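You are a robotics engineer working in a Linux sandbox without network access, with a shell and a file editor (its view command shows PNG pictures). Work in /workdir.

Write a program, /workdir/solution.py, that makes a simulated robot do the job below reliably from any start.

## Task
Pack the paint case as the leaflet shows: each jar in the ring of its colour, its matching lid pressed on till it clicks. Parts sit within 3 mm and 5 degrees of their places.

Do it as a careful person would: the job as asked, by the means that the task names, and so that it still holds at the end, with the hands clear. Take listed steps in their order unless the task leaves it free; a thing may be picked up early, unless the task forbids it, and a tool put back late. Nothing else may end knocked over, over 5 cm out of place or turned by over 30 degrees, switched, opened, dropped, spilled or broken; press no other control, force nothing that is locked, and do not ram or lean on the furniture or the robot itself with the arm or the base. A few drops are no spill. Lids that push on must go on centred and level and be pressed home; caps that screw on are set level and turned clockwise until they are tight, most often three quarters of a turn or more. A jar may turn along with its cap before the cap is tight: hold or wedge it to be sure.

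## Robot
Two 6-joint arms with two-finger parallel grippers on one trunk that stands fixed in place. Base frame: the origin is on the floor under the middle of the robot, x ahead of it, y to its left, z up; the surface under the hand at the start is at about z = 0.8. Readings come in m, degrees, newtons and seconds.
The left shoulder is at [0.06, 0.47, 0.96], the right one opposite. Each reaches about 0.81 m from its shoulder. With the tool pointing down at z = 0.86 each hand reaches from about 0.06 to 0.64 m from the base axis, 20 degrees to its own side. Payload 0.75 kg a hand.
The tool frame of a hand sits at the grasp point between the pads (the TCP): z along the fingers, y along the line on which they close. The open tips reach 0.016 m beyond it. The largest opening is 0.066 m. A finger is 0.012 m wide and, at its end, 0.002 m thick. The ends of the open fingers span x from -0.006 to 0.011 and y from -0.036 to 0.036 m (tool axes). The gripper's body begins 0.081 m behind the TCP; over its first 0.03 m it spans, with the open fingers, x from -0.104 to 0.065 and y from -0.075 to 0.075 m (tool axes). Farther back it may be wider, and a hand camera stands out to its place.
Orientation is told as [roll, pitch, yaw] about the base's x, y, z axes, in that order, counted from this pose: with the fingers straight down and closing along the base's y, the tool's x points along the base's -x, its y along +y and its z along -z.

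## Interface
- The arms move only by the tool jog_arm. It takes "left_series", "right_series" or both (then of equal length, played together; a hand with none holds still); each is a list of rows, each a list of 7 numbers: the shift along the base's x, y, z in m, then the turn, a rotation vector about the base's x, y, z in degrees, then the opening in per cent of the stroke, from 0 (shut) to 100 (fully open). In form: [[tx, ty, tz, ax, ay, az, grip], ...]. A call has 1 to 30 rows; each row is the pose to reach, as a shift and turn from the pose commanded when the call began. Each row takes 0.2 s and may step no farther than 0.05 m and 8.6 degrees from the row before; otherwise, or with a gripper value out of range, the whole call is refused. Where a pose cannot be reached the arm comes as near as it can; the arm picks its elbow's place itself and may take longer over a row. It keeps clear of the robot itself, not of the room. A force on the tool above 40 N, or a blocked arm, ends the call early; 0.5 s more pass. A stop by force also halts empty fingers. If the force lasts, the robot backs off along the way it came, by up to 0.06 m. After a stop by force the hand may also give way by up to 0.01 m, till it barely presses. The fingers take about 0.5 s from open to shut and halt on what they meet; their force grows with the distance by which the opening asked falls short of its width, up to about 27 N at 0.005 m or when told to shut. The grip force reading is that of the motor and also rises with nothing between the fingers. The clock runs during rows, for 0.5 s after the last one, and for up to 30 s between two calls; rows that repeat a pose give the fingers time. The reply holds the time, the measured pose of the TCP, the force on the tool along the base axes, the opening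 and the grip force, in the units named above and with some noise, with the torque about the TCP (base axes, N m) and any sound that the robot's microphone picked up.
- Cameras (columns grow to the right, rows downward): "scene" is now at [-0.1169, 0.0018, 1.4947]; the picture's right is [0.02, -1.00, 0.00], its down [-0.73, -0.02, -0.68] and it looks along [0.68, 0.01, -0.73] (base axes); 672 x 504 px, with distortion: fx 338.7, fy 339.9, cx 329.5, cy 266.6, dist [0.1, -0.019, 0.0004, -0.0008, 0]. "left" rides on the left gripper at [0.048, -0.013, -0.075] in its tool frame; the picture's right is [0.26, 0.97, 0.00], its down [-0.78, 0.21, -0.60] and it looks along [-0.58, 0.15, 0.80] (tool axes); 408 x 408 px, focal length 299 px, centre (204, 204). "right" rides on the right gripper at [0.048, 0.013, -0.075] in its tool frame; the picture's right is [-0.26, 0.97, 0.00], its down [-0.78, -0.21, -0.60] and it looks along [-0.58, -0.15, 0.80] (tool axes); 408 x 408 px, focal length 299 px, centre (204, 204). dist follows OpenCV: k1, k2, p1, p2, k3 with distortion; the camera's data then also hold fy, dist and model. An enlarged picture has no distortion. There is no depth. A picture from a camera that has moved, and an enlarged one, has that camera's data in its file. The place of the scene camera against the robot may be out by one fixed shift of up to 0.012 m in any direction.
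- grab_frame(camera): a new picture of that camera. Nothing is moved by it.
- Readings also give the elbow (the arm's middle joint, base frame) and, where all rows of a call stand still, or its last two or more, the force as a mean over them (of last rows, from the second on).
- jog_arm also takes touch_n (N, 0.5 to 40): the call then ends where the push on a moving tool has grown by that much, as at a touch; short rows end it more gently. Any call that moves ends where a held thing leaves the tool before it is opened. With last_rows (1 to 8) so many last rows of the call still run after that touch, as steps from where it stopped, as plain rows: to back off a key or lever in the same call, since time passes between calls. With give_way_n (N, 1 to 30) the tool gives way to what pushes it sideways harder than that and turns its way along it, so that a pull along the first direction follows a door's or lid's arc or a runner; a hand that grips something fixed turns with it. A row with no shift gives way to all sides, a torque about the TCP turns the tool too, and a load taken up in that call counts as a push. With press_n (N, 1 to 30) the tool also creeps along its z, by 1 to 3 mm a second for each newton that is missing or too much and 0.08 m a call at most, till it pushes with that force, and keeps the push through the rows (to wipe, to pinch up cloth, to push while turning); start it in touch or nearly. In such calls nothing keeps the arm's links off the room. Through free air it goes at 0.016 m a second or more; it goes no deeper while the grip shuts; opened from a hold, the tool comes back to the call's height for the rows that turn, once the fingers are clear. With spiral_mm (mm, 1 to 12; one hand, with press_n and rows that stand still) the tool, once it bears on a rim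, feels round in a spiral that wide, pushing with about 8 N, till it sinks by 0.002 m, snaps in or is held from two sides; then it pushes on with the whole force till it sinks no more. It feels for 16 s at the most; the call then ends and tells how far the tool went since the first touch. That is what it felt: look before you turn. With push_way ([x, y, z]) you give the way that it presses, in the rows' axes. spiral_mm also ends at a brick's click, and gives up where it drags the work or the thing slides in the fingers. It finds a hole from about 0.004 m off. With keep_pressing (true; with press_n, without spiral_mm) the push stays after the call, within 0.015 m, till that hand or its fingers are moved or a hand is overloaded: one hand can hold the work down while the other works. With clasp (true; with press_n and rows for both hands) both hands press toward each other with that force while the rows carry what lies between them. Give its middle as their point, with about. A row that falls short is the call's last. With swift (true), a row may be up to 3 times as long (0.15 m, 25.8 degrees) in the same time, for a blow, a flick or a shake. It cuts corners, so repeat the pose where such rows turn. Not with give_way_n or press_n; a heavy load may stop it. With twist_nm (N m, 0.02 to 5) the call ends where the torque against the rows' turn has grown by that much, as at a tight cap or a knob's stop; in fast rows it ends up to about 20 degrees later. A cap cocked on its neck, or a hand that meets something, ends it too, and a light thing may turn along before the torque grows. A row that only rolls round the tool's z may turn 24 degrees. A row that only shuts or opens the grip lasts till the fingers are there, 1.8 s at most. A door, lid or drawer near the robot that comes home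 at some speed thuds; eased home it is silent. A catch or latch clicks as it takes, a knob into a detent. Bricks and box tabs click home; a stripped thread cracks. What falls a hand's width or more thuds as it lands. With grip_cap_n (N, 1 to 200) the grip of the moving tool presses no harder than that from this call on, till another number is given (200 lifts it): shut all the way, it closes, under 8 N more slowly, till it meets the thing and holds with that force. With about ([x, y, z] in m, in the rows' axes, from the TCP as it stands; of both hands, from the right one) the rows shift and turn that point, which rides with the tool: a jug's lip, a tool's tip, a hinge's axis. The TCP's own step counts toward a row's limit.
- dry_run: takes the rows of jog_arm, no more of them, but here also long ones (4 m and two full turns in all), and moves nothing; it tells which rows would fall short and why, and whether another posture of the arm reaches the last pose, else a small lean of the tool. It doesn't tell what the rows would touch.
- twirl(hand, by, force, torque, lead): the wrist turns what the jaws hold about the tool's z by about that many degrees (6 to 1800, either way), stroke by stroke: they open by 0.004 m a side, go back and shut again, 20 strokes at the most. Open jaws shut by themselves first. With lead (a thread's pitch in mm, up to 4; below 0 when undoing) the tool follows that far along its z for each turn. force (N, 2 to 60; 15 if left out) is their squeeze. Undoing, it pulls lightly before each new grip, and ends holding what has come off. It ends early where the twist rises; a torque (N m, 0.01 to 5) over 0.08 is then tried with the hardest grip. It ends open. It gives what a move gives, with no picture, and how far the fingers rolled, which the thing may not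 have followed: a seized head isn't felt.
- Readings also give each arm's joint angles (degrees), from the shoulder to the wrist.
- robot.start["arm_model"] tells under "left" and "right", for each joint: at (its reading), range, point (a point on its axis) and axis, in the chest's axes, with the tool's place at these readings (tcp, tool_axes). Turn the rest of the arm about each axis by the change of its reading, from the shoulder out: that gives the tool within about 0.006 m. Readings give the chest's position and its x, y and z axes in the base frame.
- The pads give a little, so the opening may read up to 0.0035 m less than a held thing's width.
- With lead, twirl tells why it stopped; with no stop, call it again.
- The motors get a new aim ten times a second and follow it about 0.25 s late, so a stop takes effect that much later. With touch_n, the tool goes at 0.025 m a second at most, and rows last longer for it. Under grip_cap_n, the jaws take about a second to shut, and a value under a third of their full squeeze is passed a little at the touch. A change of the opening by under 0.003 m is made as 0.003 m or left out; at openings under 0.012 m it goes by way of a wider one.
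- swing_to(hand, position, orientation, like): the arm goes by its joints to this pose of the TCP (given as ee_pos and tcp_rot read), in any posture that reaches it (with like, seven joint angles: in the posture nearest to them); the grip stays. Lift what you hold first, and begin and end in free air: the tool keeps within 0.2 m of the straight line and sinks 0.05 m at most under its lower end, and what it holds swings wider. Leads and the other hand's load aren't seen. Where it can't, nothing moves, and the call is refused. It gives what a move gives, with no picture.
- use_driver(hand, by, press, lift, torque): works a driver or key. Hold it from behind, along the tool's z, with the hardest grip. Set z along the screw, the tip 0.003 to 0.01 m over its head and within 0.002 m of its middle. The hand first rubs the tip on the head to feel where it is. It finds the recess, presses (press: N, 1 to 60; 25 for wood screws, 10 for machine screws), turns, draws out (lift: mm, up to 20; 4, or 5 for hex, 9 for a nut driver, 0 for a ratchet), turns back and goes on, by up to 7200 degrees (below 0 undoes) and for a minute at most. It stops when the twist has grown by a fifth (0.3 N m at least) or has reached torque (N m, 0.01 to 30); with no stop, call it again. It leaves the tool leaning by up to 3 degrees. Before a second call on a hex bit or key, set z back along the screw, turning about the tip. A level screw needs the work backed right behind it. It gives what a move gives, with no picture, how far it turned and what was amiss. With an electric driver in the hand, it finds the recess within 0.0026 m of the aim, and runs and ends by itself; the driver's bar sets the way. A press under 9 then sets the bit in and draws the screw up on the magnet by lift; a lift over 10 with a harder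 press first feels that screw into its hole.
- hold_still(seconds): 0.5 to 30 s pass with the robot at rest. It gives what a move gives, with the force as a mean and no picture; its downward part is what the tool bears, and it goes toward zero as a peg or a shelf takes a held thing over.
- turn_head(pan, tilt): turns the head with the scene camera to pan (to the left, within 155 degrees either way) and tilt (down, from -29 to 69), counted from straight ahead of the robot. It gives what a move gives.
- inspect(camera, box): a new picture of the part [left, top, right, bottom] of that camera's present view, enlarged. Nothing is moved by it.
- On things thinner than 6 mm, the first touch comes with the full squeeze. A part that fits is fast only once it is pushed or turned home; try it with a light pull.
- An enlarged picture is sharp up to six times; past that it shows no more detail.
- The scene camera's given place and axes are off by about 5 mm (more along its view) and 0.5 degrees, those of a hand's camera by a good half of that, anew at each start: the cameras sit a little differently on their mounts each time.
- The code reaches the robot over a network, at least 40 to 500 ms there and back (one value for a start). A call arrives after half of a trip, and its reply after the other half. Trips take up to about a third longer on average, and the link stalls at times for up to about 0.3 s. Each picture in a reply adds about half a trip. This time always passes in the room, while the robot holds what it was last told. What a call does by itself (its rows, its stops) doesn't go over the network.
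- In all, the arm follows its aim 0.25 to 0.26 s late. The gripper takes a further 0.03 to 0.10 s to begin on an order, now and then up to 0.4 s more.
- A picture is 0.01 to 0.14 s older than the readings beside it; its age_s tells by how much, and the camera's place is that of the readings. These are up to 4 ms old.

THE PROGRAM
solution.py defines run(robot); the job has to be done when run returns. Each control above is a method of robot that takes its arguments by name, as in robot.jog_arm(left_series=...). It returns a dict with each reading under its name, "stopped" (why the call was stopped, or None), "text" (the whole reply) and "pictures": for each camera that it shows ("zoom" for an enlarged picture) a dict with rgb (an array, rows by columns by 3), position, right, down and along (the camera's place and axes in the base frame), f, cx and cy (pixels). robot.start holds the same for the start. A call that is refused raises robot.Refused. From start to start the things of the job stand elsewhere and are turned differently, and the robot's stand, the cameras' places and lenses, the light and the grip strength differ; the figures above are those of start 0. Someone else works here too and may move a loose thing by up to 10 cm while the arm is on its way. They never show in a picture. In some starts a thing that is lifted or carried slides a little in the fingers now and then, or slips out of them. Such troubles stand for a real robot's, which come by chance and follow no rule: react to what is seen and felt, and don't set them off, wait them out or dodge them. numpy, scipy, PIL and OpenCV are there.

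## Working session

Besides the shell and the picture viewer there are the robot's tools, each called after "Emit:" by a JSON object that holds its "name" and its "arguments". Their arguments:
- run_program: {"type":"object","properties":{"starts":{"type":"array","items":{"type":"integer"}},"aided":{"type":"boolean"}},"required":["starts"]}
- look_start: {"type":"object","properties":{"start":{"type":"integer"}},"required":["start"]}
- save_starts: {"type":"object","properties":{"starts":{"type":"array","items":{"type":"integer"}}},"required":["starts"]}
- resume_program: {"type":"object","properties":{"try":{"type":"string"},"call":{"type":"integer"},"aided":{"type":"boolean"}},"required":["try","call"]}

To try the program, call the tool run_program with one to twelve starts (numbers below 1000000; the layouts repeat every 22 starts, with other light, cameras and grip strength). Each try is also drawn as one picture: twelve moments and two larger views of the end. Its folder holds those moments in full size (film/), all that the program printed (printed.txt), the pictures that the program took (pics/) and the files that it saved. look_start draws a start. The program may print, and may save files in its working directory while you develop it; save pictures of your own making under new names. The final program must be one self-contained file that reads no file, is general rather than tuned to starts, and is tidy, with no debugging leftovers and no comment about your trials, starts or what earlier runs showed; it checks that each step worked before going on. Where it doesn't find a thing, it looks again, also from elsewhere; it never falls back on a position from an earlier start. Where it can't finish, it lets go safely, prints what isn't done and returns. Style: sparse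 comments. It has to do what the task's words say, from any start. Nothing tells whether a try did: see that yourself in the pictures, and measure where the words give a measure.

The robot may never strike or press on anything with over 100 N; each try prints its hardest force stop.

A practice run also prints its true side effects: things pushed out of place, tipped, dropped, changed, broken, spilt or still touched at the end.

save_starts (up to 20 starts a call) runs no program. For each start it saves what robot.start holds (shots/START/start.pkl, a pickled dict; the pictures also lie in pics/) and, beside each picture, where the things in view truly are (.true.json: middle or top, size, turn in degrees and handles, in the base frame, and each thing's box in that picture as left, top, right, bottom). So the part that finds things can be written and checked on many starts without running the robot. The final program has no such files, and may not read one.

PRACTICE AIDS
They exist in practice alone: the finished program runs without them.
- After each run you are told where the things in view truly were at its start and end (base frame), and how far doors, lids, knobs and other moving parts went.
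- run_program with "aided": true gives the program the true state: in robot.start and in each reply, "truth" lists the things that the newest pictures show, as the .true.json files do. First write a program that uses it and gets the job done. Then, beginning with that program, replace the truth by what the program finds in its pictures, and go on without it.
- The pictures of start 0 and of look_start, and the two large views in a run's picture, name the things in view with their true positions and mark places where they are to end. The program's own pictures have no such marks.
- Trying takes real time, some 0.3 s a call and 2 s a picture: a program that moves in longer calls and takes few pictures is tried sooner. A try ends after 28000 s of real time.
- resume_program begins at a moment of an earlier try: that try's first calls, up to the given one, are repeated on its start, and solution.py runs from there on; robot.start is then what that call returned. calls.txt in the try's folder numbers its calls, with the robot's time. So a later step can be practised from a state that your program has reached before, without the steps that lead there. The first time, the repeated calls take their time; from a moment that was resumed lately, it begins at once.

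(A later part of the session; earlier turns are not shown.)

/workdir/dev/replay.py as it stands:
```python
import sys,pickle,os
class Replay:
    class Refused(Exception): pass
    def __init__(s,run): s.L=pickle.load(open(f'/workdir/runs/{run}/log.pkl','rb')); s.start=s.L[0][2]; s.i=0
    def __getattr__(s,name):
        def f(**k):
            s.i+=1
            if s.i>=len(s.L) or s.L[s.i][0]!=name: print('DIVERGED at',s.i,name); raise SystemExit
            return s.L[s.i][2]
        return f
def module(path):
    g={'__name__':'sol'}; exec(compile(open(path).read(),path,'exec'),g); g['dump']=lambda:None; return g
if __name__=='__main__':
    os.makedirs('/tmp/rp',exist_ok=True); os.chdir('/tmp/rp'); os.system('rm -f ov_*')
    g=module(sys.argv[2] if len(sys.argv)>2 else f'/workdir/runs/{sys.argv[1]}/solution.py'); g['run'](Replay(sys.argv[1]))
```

```bash
cd /workdir; ls; wc -l src/*; cat build.sh; cat dev/t43.py
```

```text
build.sh
dev
pics
runs
shots
solution.py
src
start0
   124 src/a_geom.py
   182 src/b_shapes.py
   158 src/c_models.py
   272 src/d_vision.py
    90 src/e_belief.py
   162 src/f_arm.py
    93 src/g_find.py
   141 src/h_plan.py
   317 src/i_cell.py
   570 src/j_job.py
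  2109 total
#!/bin/bash
# ./build.sh            -> dev/lib.py only;  ./build.sh final -> clean solution.py;  ./build.sh a.py b.py -> solution.py with dev hooks
cd /workdir; cat src/[a-z]_*.py > dev/lib.py
if [ "$1" = final ]; then grep -v -E "^\s+(trace|trace_search|note)\(self, " dev/lib.py > solution.py; elif [ -n "$1" ]; then (cd dev; cat lib.py hook.py "$@") > solution.py; fi
import sys,os,pickle,numpy as np,time
sys.path.insert(0,'/workdir/dev')
from replay import Replay,module
class Stop(BaseException): pass
def before(run,n,src,name='pale divider'):
    """the state just before the picture of call n is used on a thing"""
    os.makedirs('/tmp/rp',exist_ok=True); os.chdir('/tmp/rp')
    g=module(src); g['print']=lambda *a:None
    R=g['Logged'](Replay(run)); P=g['Packer'](R); obs=P.observe; box={}
    def observe(pic,*things):
        if R.n>=n and any(t.name==name for t in things): box['a']=pic,things; raise Stop
        return obs(pic,*things)
    P.observe=observe
    try: P.work()
    except Stop: pass
    del P.observe
    return g,P,*box['a']
if __name__=='__main__':
    run,n=sys.argv[1],int(sys.argv[2])
    g,P,pic,things=before(run,n,'/tmp/N.py'); np.set_printoptions(precision=2,suppress=True)
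    for thing in things[:3]:
        T,H,S=P.belief.relate(P.eye(pic),thing.frame()); sight=P.sight(pic,thing,T)
        print(run,thing.name,'sd',np.sqrt(np.diag(S))*[1e3,1e3,1e3,57,57,57],'doubt',sight.doubt(T,S),sight.doubt(T,S+P.slip(thing)))
        def show(tag,f,t0): print('   ',tag,'share %.2f paint %.2f'%(f[2],sight.painted(T@g['twist'](f[0]))),f[0]*[1e3,1e3,1e3,57,57,57],'mah %.1f'%np.sqrt(f[0]@np.linalg.solve(S,f[0])),'%.2fs'%(time.time()-t0))
        t=time.time(); show('narrow',sight.locate(T,S),t); W=S+P.slip(thing); t=time.time(); show('wide',sight.locate(T,W),t)
        t=time.time(); f=sight.fit(T,W,widest=45); show('w45',sight.fit(T,W,f[0],4),t)
        if thing is things[0]:
          for y in (-14,-7,7,14):
            t=time.time(); f=sight.fit(T,W,np.array([0,y*1e-3,0,0,0,0])); show(f'y{y}',sight.fit(T,W,f[0],4),t)
```

```bash
cd /workdir; cat src/i_cell*
```

```text
# ---------------------------------------------------------------- looking and moving

def grasps(*rows):
    return [Grasp(*row, lean) for row in rows for lean in LEANS]


def rest_doubt(T, shift):
    """How well the pose of a thing is known that has been seen resting, upright or not."""
    lean = (1.5 if tilt(T) < 5 * DEG else 9) * DEG
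    A = adjoint(pose(T[:3, :3].T))
    return A @ spread([shift, shift, 4 * MM], [lean, lean, 5 * DEG]) @ A.T


class Cell:
    """The robot and what it knows of the table."""

    def __init__(self, robot):
        self.robot, self.belief = robot, Belief()
        self.arms = [Arm(robot, name, self.belief) for name in ('left', 'right')]
        self.head = Part(self.belief, np.eye(4), spread(8 * MM, .4 * DEG))
        self.gains = {camera: np.ones(3) for camera in [None] + self.arms}
        self.overview, self.map, self.things = None, None, {}
        self.case = self.add('case', case_shape())
        self.add('mill', mill_shape())
        self.add('rack', rack_shape())
        self.add('muller', muller_shape(), 0, grasps((0, 59, 28.4, 0), (0, 38, 22, 1.5), (0, 6.5, 45.2, 2)))
        self.add('bottle', bottle_shape(), 0, grasps((0, 76, 21.6, 0), (0, 40, 42.6, 1)))
        self.add('soap', soap_shape(), 4, grasps((0, 48, 42, 0), (0, 32, 42, .5)))
        self.add('cup', cup_shape(), 0, grasps((0, 48, 45.6, 0), (0, 32, 45, .5)))
        for name, length, *look in (('dark divider', 141, 'walnut', 'walnut', False),
                                    ('pale divider', 125, 'birch', 'lit birch', True)):
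            self.add(name, divider_shape(length, *look), 2,
                     grasps((37.5 - length / 2, 28, 6, 0), (-18, 28, 6, .4), (25, 28, 6, .8)))
        colours = sorted(RINGS, key=lambda c: c in ('white', 'black'))
        for colour in colours:
            self.add(colour + ' jar', jar_shape(colour), 0, grasps((0, 27, 36, 0), (0, 31, 36, .3), (0, 13, 36, .6)))
        for colour in colours:
            self.add(colour + ' lid', lid_shape(colour), 0, grasps((0, 6.5, 38, 0), (0, 8, 38, .2), (0, 9.5, 38, .6)))

    def add(self, name, *details):
        self.things[name] = Thing(self.belief, name, *details)
        return self.things[name]

    def other(self, arm):
        return self.arms[arm is self.arms[0]]

    def known(self, but=None):
        return [t for t in self.things.values() if t.known and t is not but]

    def terrain(self, *but):
        standing = [t for t in self.things.values() if t.holder not in self.arms and t not in but]
        clouds = [carry(B, t.shape.cloud) for t in standing for B in ([t.pose] if t.known else t.hints[:1])]
        return Terrain(clouds + [X for t in but for X in t.bumps])

    def eye(self, pic):
        return pic.arm.mount.after(pic.arm.frame()) if pic.arm else self.head.after(self.belief.origin())

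    def picture(self, shots, arm=None):
        return Picture(shots, self.gains[arm], arm)

    def balance(self, pic):
        """Sets a camera's colour balance by the case's grey insert."""
        T = inv(self.eye(pic)[0]) @ self.case.pose
        uv, paint, _ = self.sight(pic, self.case, T).skin(T, 9999)
        if (paint == PAINT['grey']).sum() > 40:
            self.gains[pic.arm] *= GREY / np.median(sample(pic.rgb, uv[paint == PAINT['grey']]), 0)

    def hand_picture(self, arm):
        arm.flex.loosen(.2 * MM, .03 * DEG)
        return self.picture([self.robot.grab_frame(camera=arm.name)['pictures'][arm.name]], arm)

    def pixel(self, X):
        """Where points lie in the scene camera's whole, distorted picture."""
        view, X = self.overview, carry(inv(self.head.value), np.atleast_2d(X))
        K = np.array([[view['f'], 0, view['cx']], [0, view.get('fy', view['f']), view['cy']], [0, 0, 1]])
        return cv2.projectPoints(X, np.zeros(3), np.zeros(3), K, np.array(view.get('dist', [0.0] * 5)))[0][:, 0]

    def zoom(self, uv):
        size = np.array(self.overview['rgb'].shape[1::-1])
        half = size / 2 * np.clip((np.ptp(uv, axis=0) / size).max(), 1 / 6, 1)
        middle = np.clip((uv.min(0) + uv.max(0)) / 2, half, size - half)
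        return self.robot.inspect(camera='scene', box=np.r_[middle - half, middle + half].tolist())['pictures']['zoom']

    def scene_picture(self, point, reach):
        around = reach * np.array([[.7, 0, 0], [-.7, 0, 0], [0, 1, 0], [0, -1, 0]])
        return self.picture([self.zoom(self.pixel(point + around))])

    def hands(self, pic):
        return [screen for arm in self.arms for screen in arm.screens(arm is pic.arm)]

    def sight(self, pic, thing, T):
        back = inv(self.eye(pic)[0])
        screens = [(shape, back @ S, slack) for shape, S, slack in self.hands(pic)]
        centre = carry(T, thing.shape.middle)
        for other in self.known(thing):
            S = back @ other.pose
            X = carry(S, other.shape.middle)
            aside = np.linalg.norm(X - centre * np.clip(X @ centre / (centre @ centre), 0, 1))
            if aside < thing.shape.radius + other.shape.radius:
                near = other is self.case or other.holder is thing or thing.holder is other.holder is self.case
                screens.append((other.shape, S, .3 * MM if near else -.7 * MM))
        return Sight(pic, thing.shape, back[:3, 2], screens)

    def observe(self, pic, *things):
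        """Refines things in a picture. For each: True if it is there, False if not, None if it is out of sight."""
        verdicts = []
        for thing in things:
            T, H, S = self.belief.relate(self.eye(pic), thing.frame())
            sight = self.sight(pic, thing, T)
            edges = sight.outline(T)[0]
            if len(edges) < 22 or edges[:, 11].sum() < 8:
                verdicts.append(None)
                continue
            d, info, share = sight.locate(T, S)
            odd = d @ np.linalg.solve(S, d) > 20
            held_down = thing.holder is self.case and (thing.fast or any(arm.load for arm in self.arms))
            if (share < .68 or odd) and not held_down:
                slip = self.slip(thing)
                wide = sight.locate(T, S + slip)
                if wide[2] > share + (-.03 if odd else .12) and sight.painted(T @ twist(wide[0])) > .3:
                    thing.fade(1, slip)
                    S, (d, info, share) = S + slip, wide
            familiar = (thing.checked or thing is self.case) and d @ np.linalg.solve(S, d) < 5
            there = (share > (.5 if familiar else .7)
                     or share > .3 and sight.painted(T @ twist(d), shaded=thing.holder in self.arms) > .28)
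            if there:
                blur, depth = .12 * MM / thing.shape.radius, np.r_[inv(T)[:3, 3], 0, 0, 0]
                self.belief.learn(H, S, d, info, spread(.12 * MM, blur) + 3 * blur ** 2 * np.outer(depth, depth))
            trace(self, pic, thing, sight, T, d, S, share, there)
            verdicts.append(there)
        return verdicts

    def slip(self, thing):
        """How far a thing may have been shifted unnoticed and still be recognised."""
        if thing.holder in self.arms:
            A = adjoint(inv(thing.value) @ pose(None, PINCH))
            return A @ spread(np.array([3, .5, 4]) * MM, np.array([2, 9, 2]) * DEG) @ A.T
        if thing.kind == 'divider' and thing.upright:
            return spread(4 * MM, np.array([.5, 1.5, 6]) * DEG)
        return spread(4 * MM, 6 * DEG) if thing.grips else spread([5 * MM, 5 * MM, 0], [0, 0, 1.5 * DEG])

    def taken(self, pic, but):
        """At half size, the parts of a picture that show known things."""
        mask, back = np.zeros(pic.coarse.shape[:2], np.float32), inv(self.eye(pic)[0])
        for other in self.known(but):
            X = carry(back @ other.pose, other.shape.cloud)
            if other.grips and X[:, 2].min() > .02:
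                cv2.fillConvexPoly(mask, cv2.convexHull((pic.project(X) / 2).astype(np.int32)), 1)
        return mask

    def search(self, pic, thing):
        """Looks for a thing all over a picture. What a hand's camera finds is checked in the view from above."""
        case, stray = self.case.pose, self.straying(thing)
        near, far = (-.14, .15) if thing.last is None else (-.21, .22)
        u, v = np.mgrid[-.63:.64:.07, near:far if thing.grips else .3:.07].reshape(2, -1)
        search = Search(pic, self.eye(pic)[0], thing.shape, self.taken(pic, thing), stray, self.ground)
        poses = search.candidates(carry(case, np.c_[u, v, 0 * u])[:, :2], *postures(thing, heading(case[:, 0])))
        found, poses, middle = [], poses + thing.hints, pose(None, thing.shape.middle)
        poses += [B @ middle @ pose(rx(np.pi)) @ inv(middle) for B in poses if thing.shape.round and tilt(B) > 75 * DEG]
        for B in poses:
            merit, _, B = self.judge(pic, thing, B)
            if pic.arm and merit > .2:
                second, weight, _ = self.judge(self.map, thing, B)
                merit = (merit + second) / (1 + weight)
            found.append((merit - .03 * tilt(B) ** .5 - .3 * self.clashes(thing, B) - stray(B), B))
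        found.sort(key=lambda f: -f[0])
        trace_search(self, thing, found, pic)
        if not pic.arm:
            thing.hints = [B for merit, B in found[:4] if merit > .2]
        for merit, B in found[:1]:
            if merit > (.42 if thing.grips else .25):
                thing.put(B, rest_doubt(B, 3 * MM), self.case if self.in_case(B[:2, 3]) else None)
                if not self.observe(pic, thing)[0]:
                    thing.holder, thing.known = None, False
                elif pic.arm:
                    self.observe(self.map, thing)
                thing.checked = bool(pic.arm)
        return thing.known

    def judge(self, pic, thing, B):
        """The merit of a pose for a thing in a picture, the most that its view allows, and that pose refined."""
        eye, shape = self.eye(pic)[0], thing.shape
        T = inv(eye) @ B
        sight = self.sight(pic, thing, T)
        if len(sight.outline(T)[0]) < 22:
            return 0, 0, B
        d, _, share = sight.locate(T, rest_doubt(B, 3 * MM if pic.arm else 2 * MM), np.inf)
        T = T @ twist(d)
        shown = len(sight.outline(T, 9999)[0]) / max(len(Sight(pic, shape, UP).outline(T, 9999)[0]), 1)
        most = pic.holds(pic.project(carry(T, shape.cloud))).mean() ** .5 * shown ** .35
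        merit = most * share * sight.painted(T) ** .5 * (1 - .5 * shape.round * sight.spilt(T))
        if thing.name == 'cup' and tilt(eye @ T) > 40 * DEG:
            merit *= 1 - .4 * sight.reversed(T)
        return merit, most, eye @ T

    def in_case(self, xy):
        return (abs(carry(inv(self.case.pose), np.r_[xy, TABLE])[:2]) < self.case.shape.hi[:2]).all()

    def ground(self, xy):
        if not self.in_case(xy):
            return TABLE + BOARD / 2
        return TABLE + (INSERT if carry(inv(self.case.pose), np.r_[xy, TABLE])[0] < 28 * MM else FLOOR) * MM

    def straying(self, thing):
        """How unlikely a place is for a thing: it is expected where it was, or else near its like."""
        like = [t.pose[:2, 3] for t in self.known(thing) if t.kind == thing.kind and not t.holder]
        near = [thing.last] if thing.last is not None else like if thing.grips else []
        reach = .06 if thing.kind == 'divider' else .15

        def stray(B):
            xy = B[:2, 3]
            away = min((ramp(np.linalg.norm(xy - other), reach, 3 * reach) for other in near), default=0)
            away += ramp(np.linalg.norm(xy - self.case.pose[:2, 3]), .58, .72)
            refuted = sum(np.linalg.norm(xy - other) < 15 * MM for other in thing.refuted)
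            return .2 * away + .08 * min(refuted, 2) + self.in_case(xy) * (.08 if thing.handled else .3)
        return stray

    def clashes(self, thing, B):
        X = carry(B, thing.shape.middle)
        return any((abs(carry(inv(t.pose), X) - t.shape.middle) < (t.shape.hi - t.shape.lo) / 2 - 3 * MM).all()
                   for t in self.known(thing) if t is not self.case)

    def survey(self):
        """Takes the whole table in one sharp picture, the map."""
        for arm in self.arms:
            self.park(arm)
        width = self.overview['rgb'].shape[1]
        far, near = self.pixel([(.78, 0, TABLE + .05), (.2, 0, TABLE)])[:, 1]
        us, vs = np.linspace(18, width - 18, 5), np.linspace(far, near, 3)
        self.draw_map([self.zoom(np.array([[us[i] - 4, vs[k] - 4], [us[i + 1] + 4, vs[k + 1] + 4]]))
                       for i in range(4) for k in range(2)])

    def draw_map(self, shots):
        self.map = None  # two maps at once would take too much memory
        self.map = self.picture(shots)

    def find_case(self):
        self.case.loosen([1 * MM, 1 * MM, 0], [0, 0, .3 * DEG])
        if not (self.case.known and self.observe(self.map, self.case)[0]):
            rough = find_rings(self.map, self.eye(self.map)[0])
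            self.case.put(rough, spread([8 * MM, 8 * MM, .3 * MM], [.001, .001, .03]))
            self.case.known = bool(self.observe(self.map, self.case)[0])
        return self.case.known

    def take_stock(self, anew=True):
        """Checks the known things in the map and looks for the others."""
        if anew:
            self.survey()
        if not self.find_case():
            raise Trouble('the case is not to be seen')
        for thing in self.known(self.case):
            if not thing.holder and self.observe(self.map, thing)[0] is False:
                thing.forget()
        for thing in 2 * list(self.things.values()):
            if not thing.known:
                self.search(self.map, thing)

    def calibrate(self, pic):
        """Finds where a hand's camera sits from the open fingers in its picture."""
        arm = pic.arm
        T, H, S = self.belief.relate(self.eye(pic), arm.frame())
        sight = Sight(pic, finger_shape(arm.width), self.eye(pic)[0][2, :3])
        d, info, share = sight.locate(T, S, np.inf)
        if share > .4:
            self.belief.learn(H, S, d, info, spread(.3 * MM, .1 * DEG))

    def travel(self, arm, T):
        """Takes the hand over everything to a pose."""
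        A, terrain = arm.pose, self.terrain()
        P = hand_points(max(arm.width, arm.grip))
        if arm.load:
            P = np.vstack([P, carry(arm.load.value, arm.load.shape.cloud[::3])])
        for rise in np.arange(0, .2, .015):
            z = min(A[2, 3], T[2, 3]) + rise
            A2, T2 = raised(A, max(z - A[2, 3], 0)), raised(T, max(z - T[2, 3], 0))
            qa, qb = arm.solve(A2)[0], arm.solve(T2)[0]
            n = int(np.ceil(max(gap(A2, T2)[0] / .028, abs(qb - qa).max() / (6 * DEG)))) + 2
            s = np.arange(1, n + 1) / n
            across = [qa + (qb - qa) * k for k in s - .1 * np.sin(2 * np.pi * s)]
            X = np.array([carry(arm.at(q), P) for q in [qa] + across])
            if terrain.shortfall(X) < -14 * MM:
                break
        up = arm.line(A, A2, .02) if A2[2, 3] > A[2, 3] else []
        down = arm.line(T2, T, .015) if T2[2, 3] > T[2, 3] else []
        arm.follow(up + across + down)

    def hover(self, arm, T):
        """Takes the empty hand to a pose, or as far above it as is safe."""
        short = self.terrain().shortfall(carry(T, hand_points(arm.grip)))
        self.travel(arm, raised(T, max(short + 10 * MM, 0)))

    def view(self, arm, point, yaw):
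        """A picture of a point by a hand's camera, if possible with the hand turned to yaw."""
        yaws = np.arange(-180, 180, 15) * DEG
        sight = carry(arm.mount.value, UP * .27)
        turns = [pointing(a, lean * DEG) for lean in (0, 12, 24) for a in yaws]
        T = np.array([pose(R, point - R @ sight) for R in turns])
        if not arm.load:
            arm.grip = OPEN
        self.hover(arm, T[np.argmin(strain(arm, T) + np.tile(wrap(yaws - yaw) ** 2, 3))])
        return self.hand_picture(arm)

    def roughness(self, xy, radius):
        """How little a spot looked like bare, level wood in the last picture of the table, from 0 to 1."""
        offsets = np.mgrid[-1:1:21j, -1:1:21j].reshape(2, -1).T
        P = xy + offsets[np.hypot(*offsets.T) <= 1] * radius
        uv = self.map.project(carry(inv(self.head.value), np.c_[P, np.full(len(P), TABLE + BOARD / 2)]))
        hsv = self.map.colour(uv)
        dark, bright = np.percentile(hsv[:, 2], [3, 97])
        return max(ramp(dark / (bright + 1e-6), .82, .62), ramp(likeness(hsv, PAINT['wood']).mean(), .9, .7))

    def park(self, arm):
        home = pose(pointing(0), (.3, -.5 * arm.side, 1.12))
        if gap(arm.pose, home)[0] > .05:
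            self.travel(arm, home)
```

```bash
cd /workdir; cat src/d_vision*
```

```text
# ---------------------------------------------------------------- pictures

def camera_pose(shot):
    U, _, V = np.linalg.svd(np.array([shot['right'], shot['down'], shot['along']], float).T)
    return pose(U @ V, shot['position'])


def sample(image, uv):
    uv = (uv - .5).astype(np.float32)
    flat = uv.reshape(-1, 1, 2) if uv.ndim == 2 else uv
    out = cv2.remap(image, flat, None, cv2.INTER_LINEAR, borderMode=cv2.BORDER_REPLICATE)
    return out[:, 0] if uv.ndim == 2 else out


def slopes(image):
    """How the light changes to the right and downward."""
    light = np.sqrt(image + .03)
    return [cv2.Sobel(light, cv2.CV_32F, *way, scale=1 / 8) for way in ((1, 0), (0, 1))]


def edginess(rgb):
    """At half size, how much an image shows an edge across each of eight directions."""
    dx, dy = slopes(rgb)
    xx, xy, yy = ((a * b).sum(2) for a, b in ((dx, dx), (dx, dy), (dy, dy)))
    angles = np.arange(8, dtype=np.float32) * np.pi / 8
    across = (c * c * xx + 2 * c * s * xy + s * s * yy for c, s in zip(np.cos(angles), np.sin(angles)))
    return np.array([cv2.dilate(g / (g + .018 ** 2) * (xx + yy < 1.2 * g), None)[::2, ::2] for g in across])


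def developed(rgb, gain):
    """Balanced colours from 0 to about 1. Where warm colours are burnt out, the red that was lost is made good."""
    rgb = (rgb / 255).astype(np.float32)
    red, green, blue = np.moveaxis(rgb, -1, 0)
    red += .35 * np.maximum(green - blue, 0) * ramp(red, .94, .99) * ramp(green, .75, .95)
    return rgb * (gain + (gain.max() - gain) * ramp(rgb.min(2, keepdims=True), .85, .98)).astype(np.float32)


def stitch(shots, gain):
    """Joins pictures of one camera at one scale and one exposure; gives the whole, its focal length and centre."""
    f = float(np.median([s['f'] for s in shots]))
    boxes = np.array([(np.r_[0, 0, s['rgb'].shape[1::-1]] - 2 * [s['cx'], s['cy']]) * f / s['f'] for s in shots])
    corner = boxes[:, :2].min(0)
    size = tuple(round(v) for v in boxes[:, 2:].max(0) - corner)
    whole, filled, tile = np.zeros(size[::-1] + (3,), np.float32), np.zeros(size[::-1], bool), None
    middles = (boxes[:, :2] + boxes[:, 2:]) / 2 - corner
    for i in np.argsort(np.linalg.norm(middles - np.array(size) / 2, axis=1)):
        s, k = shots[i], f / shots[i]['f']
        M = np.c_[np.eye(2) * k, (.5 - np.array([s['cx'], s['cy']])) * k - corner - .5]
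        tile = cv2.warpAffine(developed(s['rgb'], gain), M, size, dst=tile)
        area = cv2.warpAffine(np.ones(s['rgb'].shape[:2], np.float32), M, size) > .999
        shared = area & filled
        if shared.sum() > 200:
            tile *= whole[shared].mean() / tile[shared].mean()
        np.copyto(whole, tile, where=(area & ~filled)[..., None])
        filled |= area
    return whole, f, -corner


class Picture:
    """An undistorted picture, made of one shot or more; arm is the arm that carries its camera, if any."""

    def __init__(self, shots, gain, arm=None):
        self.shots, self.arm = shots, arm
        rgb, self.f, self.centre = stitch(shots, gain)
        self.rgb = cv2.GaussianBlur(rgb, (0, 0), .8, dst=rgb)
        self.size = np.array(self.rgb.shape[1::-1])
        self.coarse = cv2.cvtColor(self.rgb[::2, ::2].copy(), cv2.COLOR_RGB2HSV)

    def project(self, X):
        return X[..., :2] / np.maximum(X[..., 2:], 1e-3) * self.f + self.centre

    def ray(self, uv):
        d = (np.asarray(uv) - self.centre) / self.f
        return unit(np.concatenate([d, np.ones(d.shape[:-1] + (1,))], -1))

    def holds(self, uv, margin=3):
        return ((uv > margin) & (uv < self.size - margin)).all(-1)

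    def colour(self, uv):
        ij = np.clip(uv.astype(int), 0, self.size - 1)
        rgb = self.rgb[ij[..., 1], ij[..., 0]]
        return cv2.cvtColor(rgb.reshape(1, -1, 3), cv2.COLOR_RGB2HSV).reshape(rgb.shape) if rgb.size else rgb

    def gradient(self, uv):
        """The slopes of the light at these pixels, as a mean over their first axis."""
        left, top = corner = np.clip(uv.min((0, 1, 2)).astype(int) - 3, 0, self.size - 3)
        right, bottom = np.maximum(uv.max((0, 1, 2)).astype(int) + 4, corner + 3)
        return [sum(sample(g, at - corner) for at in uv) / len(uv) for g in slopes(self.rgb[top:bottom, left:right])]

    def ridges(self):
        """Edginess against that of the surroundings. It is worked out in bands, to spare memory."""
        bands = [edginess(self.rgb[max(top - 2, 0):top + 66])[:, int(top > 0):][:, :32]
                 for top in range(0, self.size[1], 64)]
        return [cv2.GaussianBlur(m, (0, 0), 1.2) - cv2.GaussianBlur(m, (0, 0), 8) for m in map(np.vstack, zip(*bands))]

    def blend(self, uv):
        return cv2.cvtColor(sample(self.rgb, uv), cv2.COLOR_RGB2HSV)


class Sight:
    """A shape as one picture should show it. Poses are in the camera's frame."""

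    def __init__(self, pic, shape, up, screens=()):
        self.pic, self.shape, self.up, self.screens = pic, shape, up, screens

    def seen(self, T, P):
        X = carry(T, P)
        ok = (X[:, 2] > .02) & self.pic.holds(self.pic.project(X))
        ok[ok] = ~self.shape.hides(P[ok], inv(T)[:3, 3], .4 * MM)
        for shape, S, slack in self.screens:
            back = inv(S)
            ok[ok] = ~shape.hides(carry(back, X[ok]), back[:3, 3], slack)
        return ok

    def outline(self, T, most=500):
        """The edge samples in view, their pixels, and their outward normals in the picture."""
        E = self.shape.edges(inv(T)[:3, 3])
        E = E[self.seen(T, E[:, :3])]
        uv = self.pic.project(carry(T, E[:, :3]))
        along, inward = (self.pic.project(carry(T, E[:, :3] + E[:, k:k + 3] * 1e-4)) - uv for k in (3, 6))
        normal = unit(along[:, ::-1] * [1, -1])
        normal *= np.where((normal * inward).sum(1) > 0, -1, 1)[:, None]
        scale = np.linalg.norm(along, axis=1) * self.shape.pitch / 1e-4
        E[:, 11] *= np.minimum(scale / 2.5, 1)
        keep = slice(None) if len(E) <= most else np.linspace(0, len(E) - 1, most).astype(int)
        return E[keep], uv[keep], normal[keep]

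    def skin(self, T, most=600):
        S = self.shape.patches
        facing = (S[:, 3:6] * unit(inv(T)[:3, 3] - S[:, :3])).sum(1)
        keep = np.flatnonzero(facing > .15)[:most]
        S, facing = S[keep], facing[keep]
        ok = self.seen(T, S[:, :3])
        return self.pic.project(carry(T, S[ok, :3])), S[ok, 6].astype(int), S[ok, 7] * facing[ok]

    def jacobian(self, T, P, normal):
        X = carry(T, P)
        row = np.c_[normal, -(normal * X[:, :2]).sum(1) / X[:, 2]] * self.pic.f / X[:, 2:] @ T[:3, :3]
        return np.c_[row, np.cross(P, row)]

    def candidates(self, T, E, uv, normal, reach):
        """The likeliest edges along each normal: their offsets in pixels and their merit."""
        pic = self.pic
        t = np.arange(-np.ceil(reach) - 1, np.ceil(reach) + 1.1, .5)
        across, along = normal[:, None], normal[:, None, ::-1] * [1, -1]
        pts = uv[:, None] + across * t[:, None]
        dx, dy = pic.gradient(np.array([pts + along * k for k in (-1.2, 0, 1.2)]))
        slope = dx * across[..., :1] + dy * across[..., 1:]
        g = np.linalg.norm(slope, axis=2)
        askew = np.linalg.norm(dx * along[..., :1] + dy * along[..., 1:], axis=2)
        inside, outside = E[:, 9:10].astype(int), E[:, 10:11].astype(int)
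        within, beyond = pic.blend(pts - across * 1.8), pic.blend(pts + across * 1.8)
        fits = np.maximum(likeness(within, inside), likeness(pic.blend(pts - across * 3.5), inside) * .8)
        merit = g ** 2 / (g ** 2 + .012 ** 2) * ramp(askew / (g + 1e-6), .9, .35) * (.3 + .7 * fits)
        merit *= np.where(outside == OUTSIDE, 1 - .3 * likeness(beyond, inside), .3 + .7 * likeness(beyond, outside))
        # Of two faces of one stuff, the one that looks upward is the brighter.
        step = (E[:, 12:15] @ T[:3, :3].T @ self.up)[:, None]
        alike = (inside == outside) | (np.maximum(inside, outside) == PAINT['lit birch'])
        merit *= np.where(alike & (abs(step) > .4) & (slope.sum(2) * step > 0), .15, 1)
        merit *= .5 + .5 * g / (cv2.dilate(g.astype(np.float32), np.ones((1, 13), np.uint8)) + 1e-6)
        a, b, c = g[:, :-2], g[:, 1:-1], g[:, 2:]
        merit = (merit * pic.holds(pts, 2))[:, 1:-1] * ((b > a) & (b >= c))
        where = t[1:-1] + .25 * (a - c) / np.minimum(a - 2 * b + c, -1e-9)
        best = np.argsort(-merit, axis=1)[:, :2 + int(reach / 4)]
        merit = np.take_along_axis(merit, best, 1)
        return np.take_along_axis(where, best, 1) * (merit > 0), merit

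    def doubt(self, T, cov):
        """How many pixels the shape may lie from where it is expected."""
        P = np.repeat(self.shape.cloud[::40], 2, 0)
        P = P[self.pic.holds(self.pic.project(carry(T, P)), -60) & (carry(T, P)[:, 2] > .02)]
        J = self.jacobian(T, P, np.tile(np.eye(2), (len(P) // 2, 1)))
        return np.sqrt(np.percentile(np.einsum('ni,ij,nj->n', J, cov, J), 80)) if len(P) else 0.0

    def hunt(self, T0, cov):
        """A rough twist of T0 that lays the shape on its colours."""
        rng, pic, S = np.random.default_rng(0), self.pic, self.shape.patches
        S = S[(S[:, 3:6] * unit(inv(T0)[:3, 3] - S[:, :3])).sum(1) > .2][:300]
        paints, index = np.unique(S[:, 6].astype(int), return_inverse=True)
        paint_maps = [m - np.sqrt(m.mean()) * .5 for m in (likeness(pic.coarse, paint) for paint in paints)]
        root, doubt = np.linalg.cholesky(cov).T, self.doubt(T0, cov)

        def cover(steps, maps):
            uv = pic.project(carry(T0, S[:, :3] + steps[:, None, :3] + np.cross(steps[:, None, 3:], S[:, :3])))
            ij = np.clip(uv.astype(int), 0, pic.size - 1) // 2
            return (maps[index, ij[..., 1], ij[..., 0]] * pic.holds(uv)) @ S[:, 7] / S[:, 7].sum()

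        steps = rng.standard_normal((3000, 6)) @ root * 1.3
        for scale in (.4, .25, .15, .08, .04, 0):
            blurred = np.array([cv2.GaussianBlur(m, (0, 0), .7 + doubt * scale / 3) for m in paint_maps])
            score = np.concatenate([cover(some, blurred) for some in np.split(steps, len(steps) // 200)])
            score -= .001 * ((steps @ np.linalg.inv(root)) ** 2).sum(1)
            best = steps[np.argsort(-score)[:20]]
            steps = np.repeat(best, 40, 0) + rng.standard_normal((800, 6)) @ root * scale
        return best[0]

    def fit(self, T0, cov, start=None, widest=22):
        """The twist of T0 that best lays the shape on the picture, its information, and the share confirmed."""
        prior = np.linalg.inv(cov)
        d = np.zeros(6) if start is None else start
        for stage in range(4):
            T = T0 @ twist(d)
            E, uv, normal = self.outline(T, 500 if stage else 260)
            if len(E) < 15:
                return d, np.zeros((6, 6)), 0.0
            J, weight = self.jacobian(T, E[:, :3], normal), E[:, 11]
            doubt = np.sqrt(np.percentile(np.einsum('ni,ij,nj->n', J, cov, J), 80))
            reach = np.clip(2.7 * doubt + 1, 3, widest) if stage == 0 else (4, 2.5, 2)[stage - 1]
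            where, merit = self.candidates(T, E, uv, normal, reach)
            trust = min(1, 24 / weight.sum())
            steps = np.zeros((1, 6))

            def votes(sigma):
                return merit * np.exp(-.5 * ((where - (steps @ J.T)[..., None]) / sigma) ** 2)

            def worth(sigma):
                return (np.log(votes(sigma).sum(2) + .08) @ weight * trust
                        - .5 * np.einsum('ki,ij,kj->k', d + steps, prior, d + steps))

            sigmas = (1.2, .8, .6) if stage == 1 else (.7, .5, .5)
            if stage == 0:
                rng = np.random.default_rng(0)
                steps = rng.standard_normal((int(60 + 25 * reach), 6)) @ np.linalg.cholesky(cov).T
                steps *= np.linspace(0, 1.4, len(steps))[:, None] ** .5
                wide = max(1.2, reach / 5)
                steps = steps[np.argsort(-worth(wide))[:14]]
                sigmas = np.geomspace(wide, 1, 7)
            for sigma in sigmas:
                v = votes(sigma)
                v /= v.sum(2, keepdims=True) + .08
                w = weight * trust / sigma ** 2
                info = np.einsum('kn,ni,nj->kij', v.sum(2) * w, J, J, optimize=True)
                steps = np.linalg.solve(info + prior, (((v * where).sum(2) * w) @ J - d @ prior)[..., None])[..., 0]
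            best = int(np.argmax(worth(sigmas[-1])))
            d = untwist(twist(d) @ twist(steps[best]))
        blur = np.hypot(.25, .12 * MM * self.pic.f / np.linalg.norm(T[:3, 3]))
        share = np.minimum(votes(.9)[0].sum(1) / .5, 1) @ weight / weight.sum()
        return d, info[0] * (.5 / blur) ** 2 * .6, float(share)

    def locate(self, T, cov, far=12):
        """Like fit; if the shape may be more than far pixels off, it is also sought by its colours."""
        doubt = self.doubt(T, cov)
        fits = [self.fit(T, cov)] + ([self.fit(T, cov, self.hunt(T, cov))] if doubt > far else [])
        if doubt > 3:
            fits = [self.fit(T, cov, d, widest=4) for d, _, _ in fits]
        return max(fits, key=lambda f: f[2] * self.painted(T @ twist(f[0])) ** .5)

    def spilt(self, T):
        """The share of the outline beyond which the shape's colour goes on."""
        E, uv, normal = self.outline(T)
        outer = (E[:, 10] == OUTSIDE) & (E[:, 9] != PAINT['any'])
        return likeness(self.pic.colour(uv + 6 * normal), E[:, 9].astype(int)) @ outer / (outer.sum() + 1e-9)

    def reversed(self, T):
        """How much a vessel seems to lie end for end: a mouth has shade in it, and a bottom is evenly lit."""
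        facing = unit(inv(T)[:3, 3] - self.shape.middle)[2]
        disc = np.mgrid[-1:1:15j, -1:1:15j].reshape(2, -1).T
        disc = disc[np.hypot(*disc.T) <= 1] * self.shape.hi[0] * .72
        uv = self.pic.project(carry(T, np.c_[disc, np.full(len(disc), self.shape.hi[2] * (facing > 0))]))
        dark, bright = np.percentile(self.pic.colour(uv)[:, 2], [8, 92])
        even = ramp(dark / (bright + 1e-6), .55, .8)
        return ramp(abs(facing), .1, .3) * (even if facing > 0 else 1 - even)

    def painted(self, T, shaded=False):
        """The share of the skin in view that has its colour; in the shade, it may be half as bright."""
        uv, paint, weight = self.skin(T)
        hsv = self.pic.colour(uv)
        return max(float(likeness(hsv * [1, 1, gain], paint) @ weight / (weight.sum() + 1e-9))
                   for gain in (1, 2)[:1 + shaded])
```

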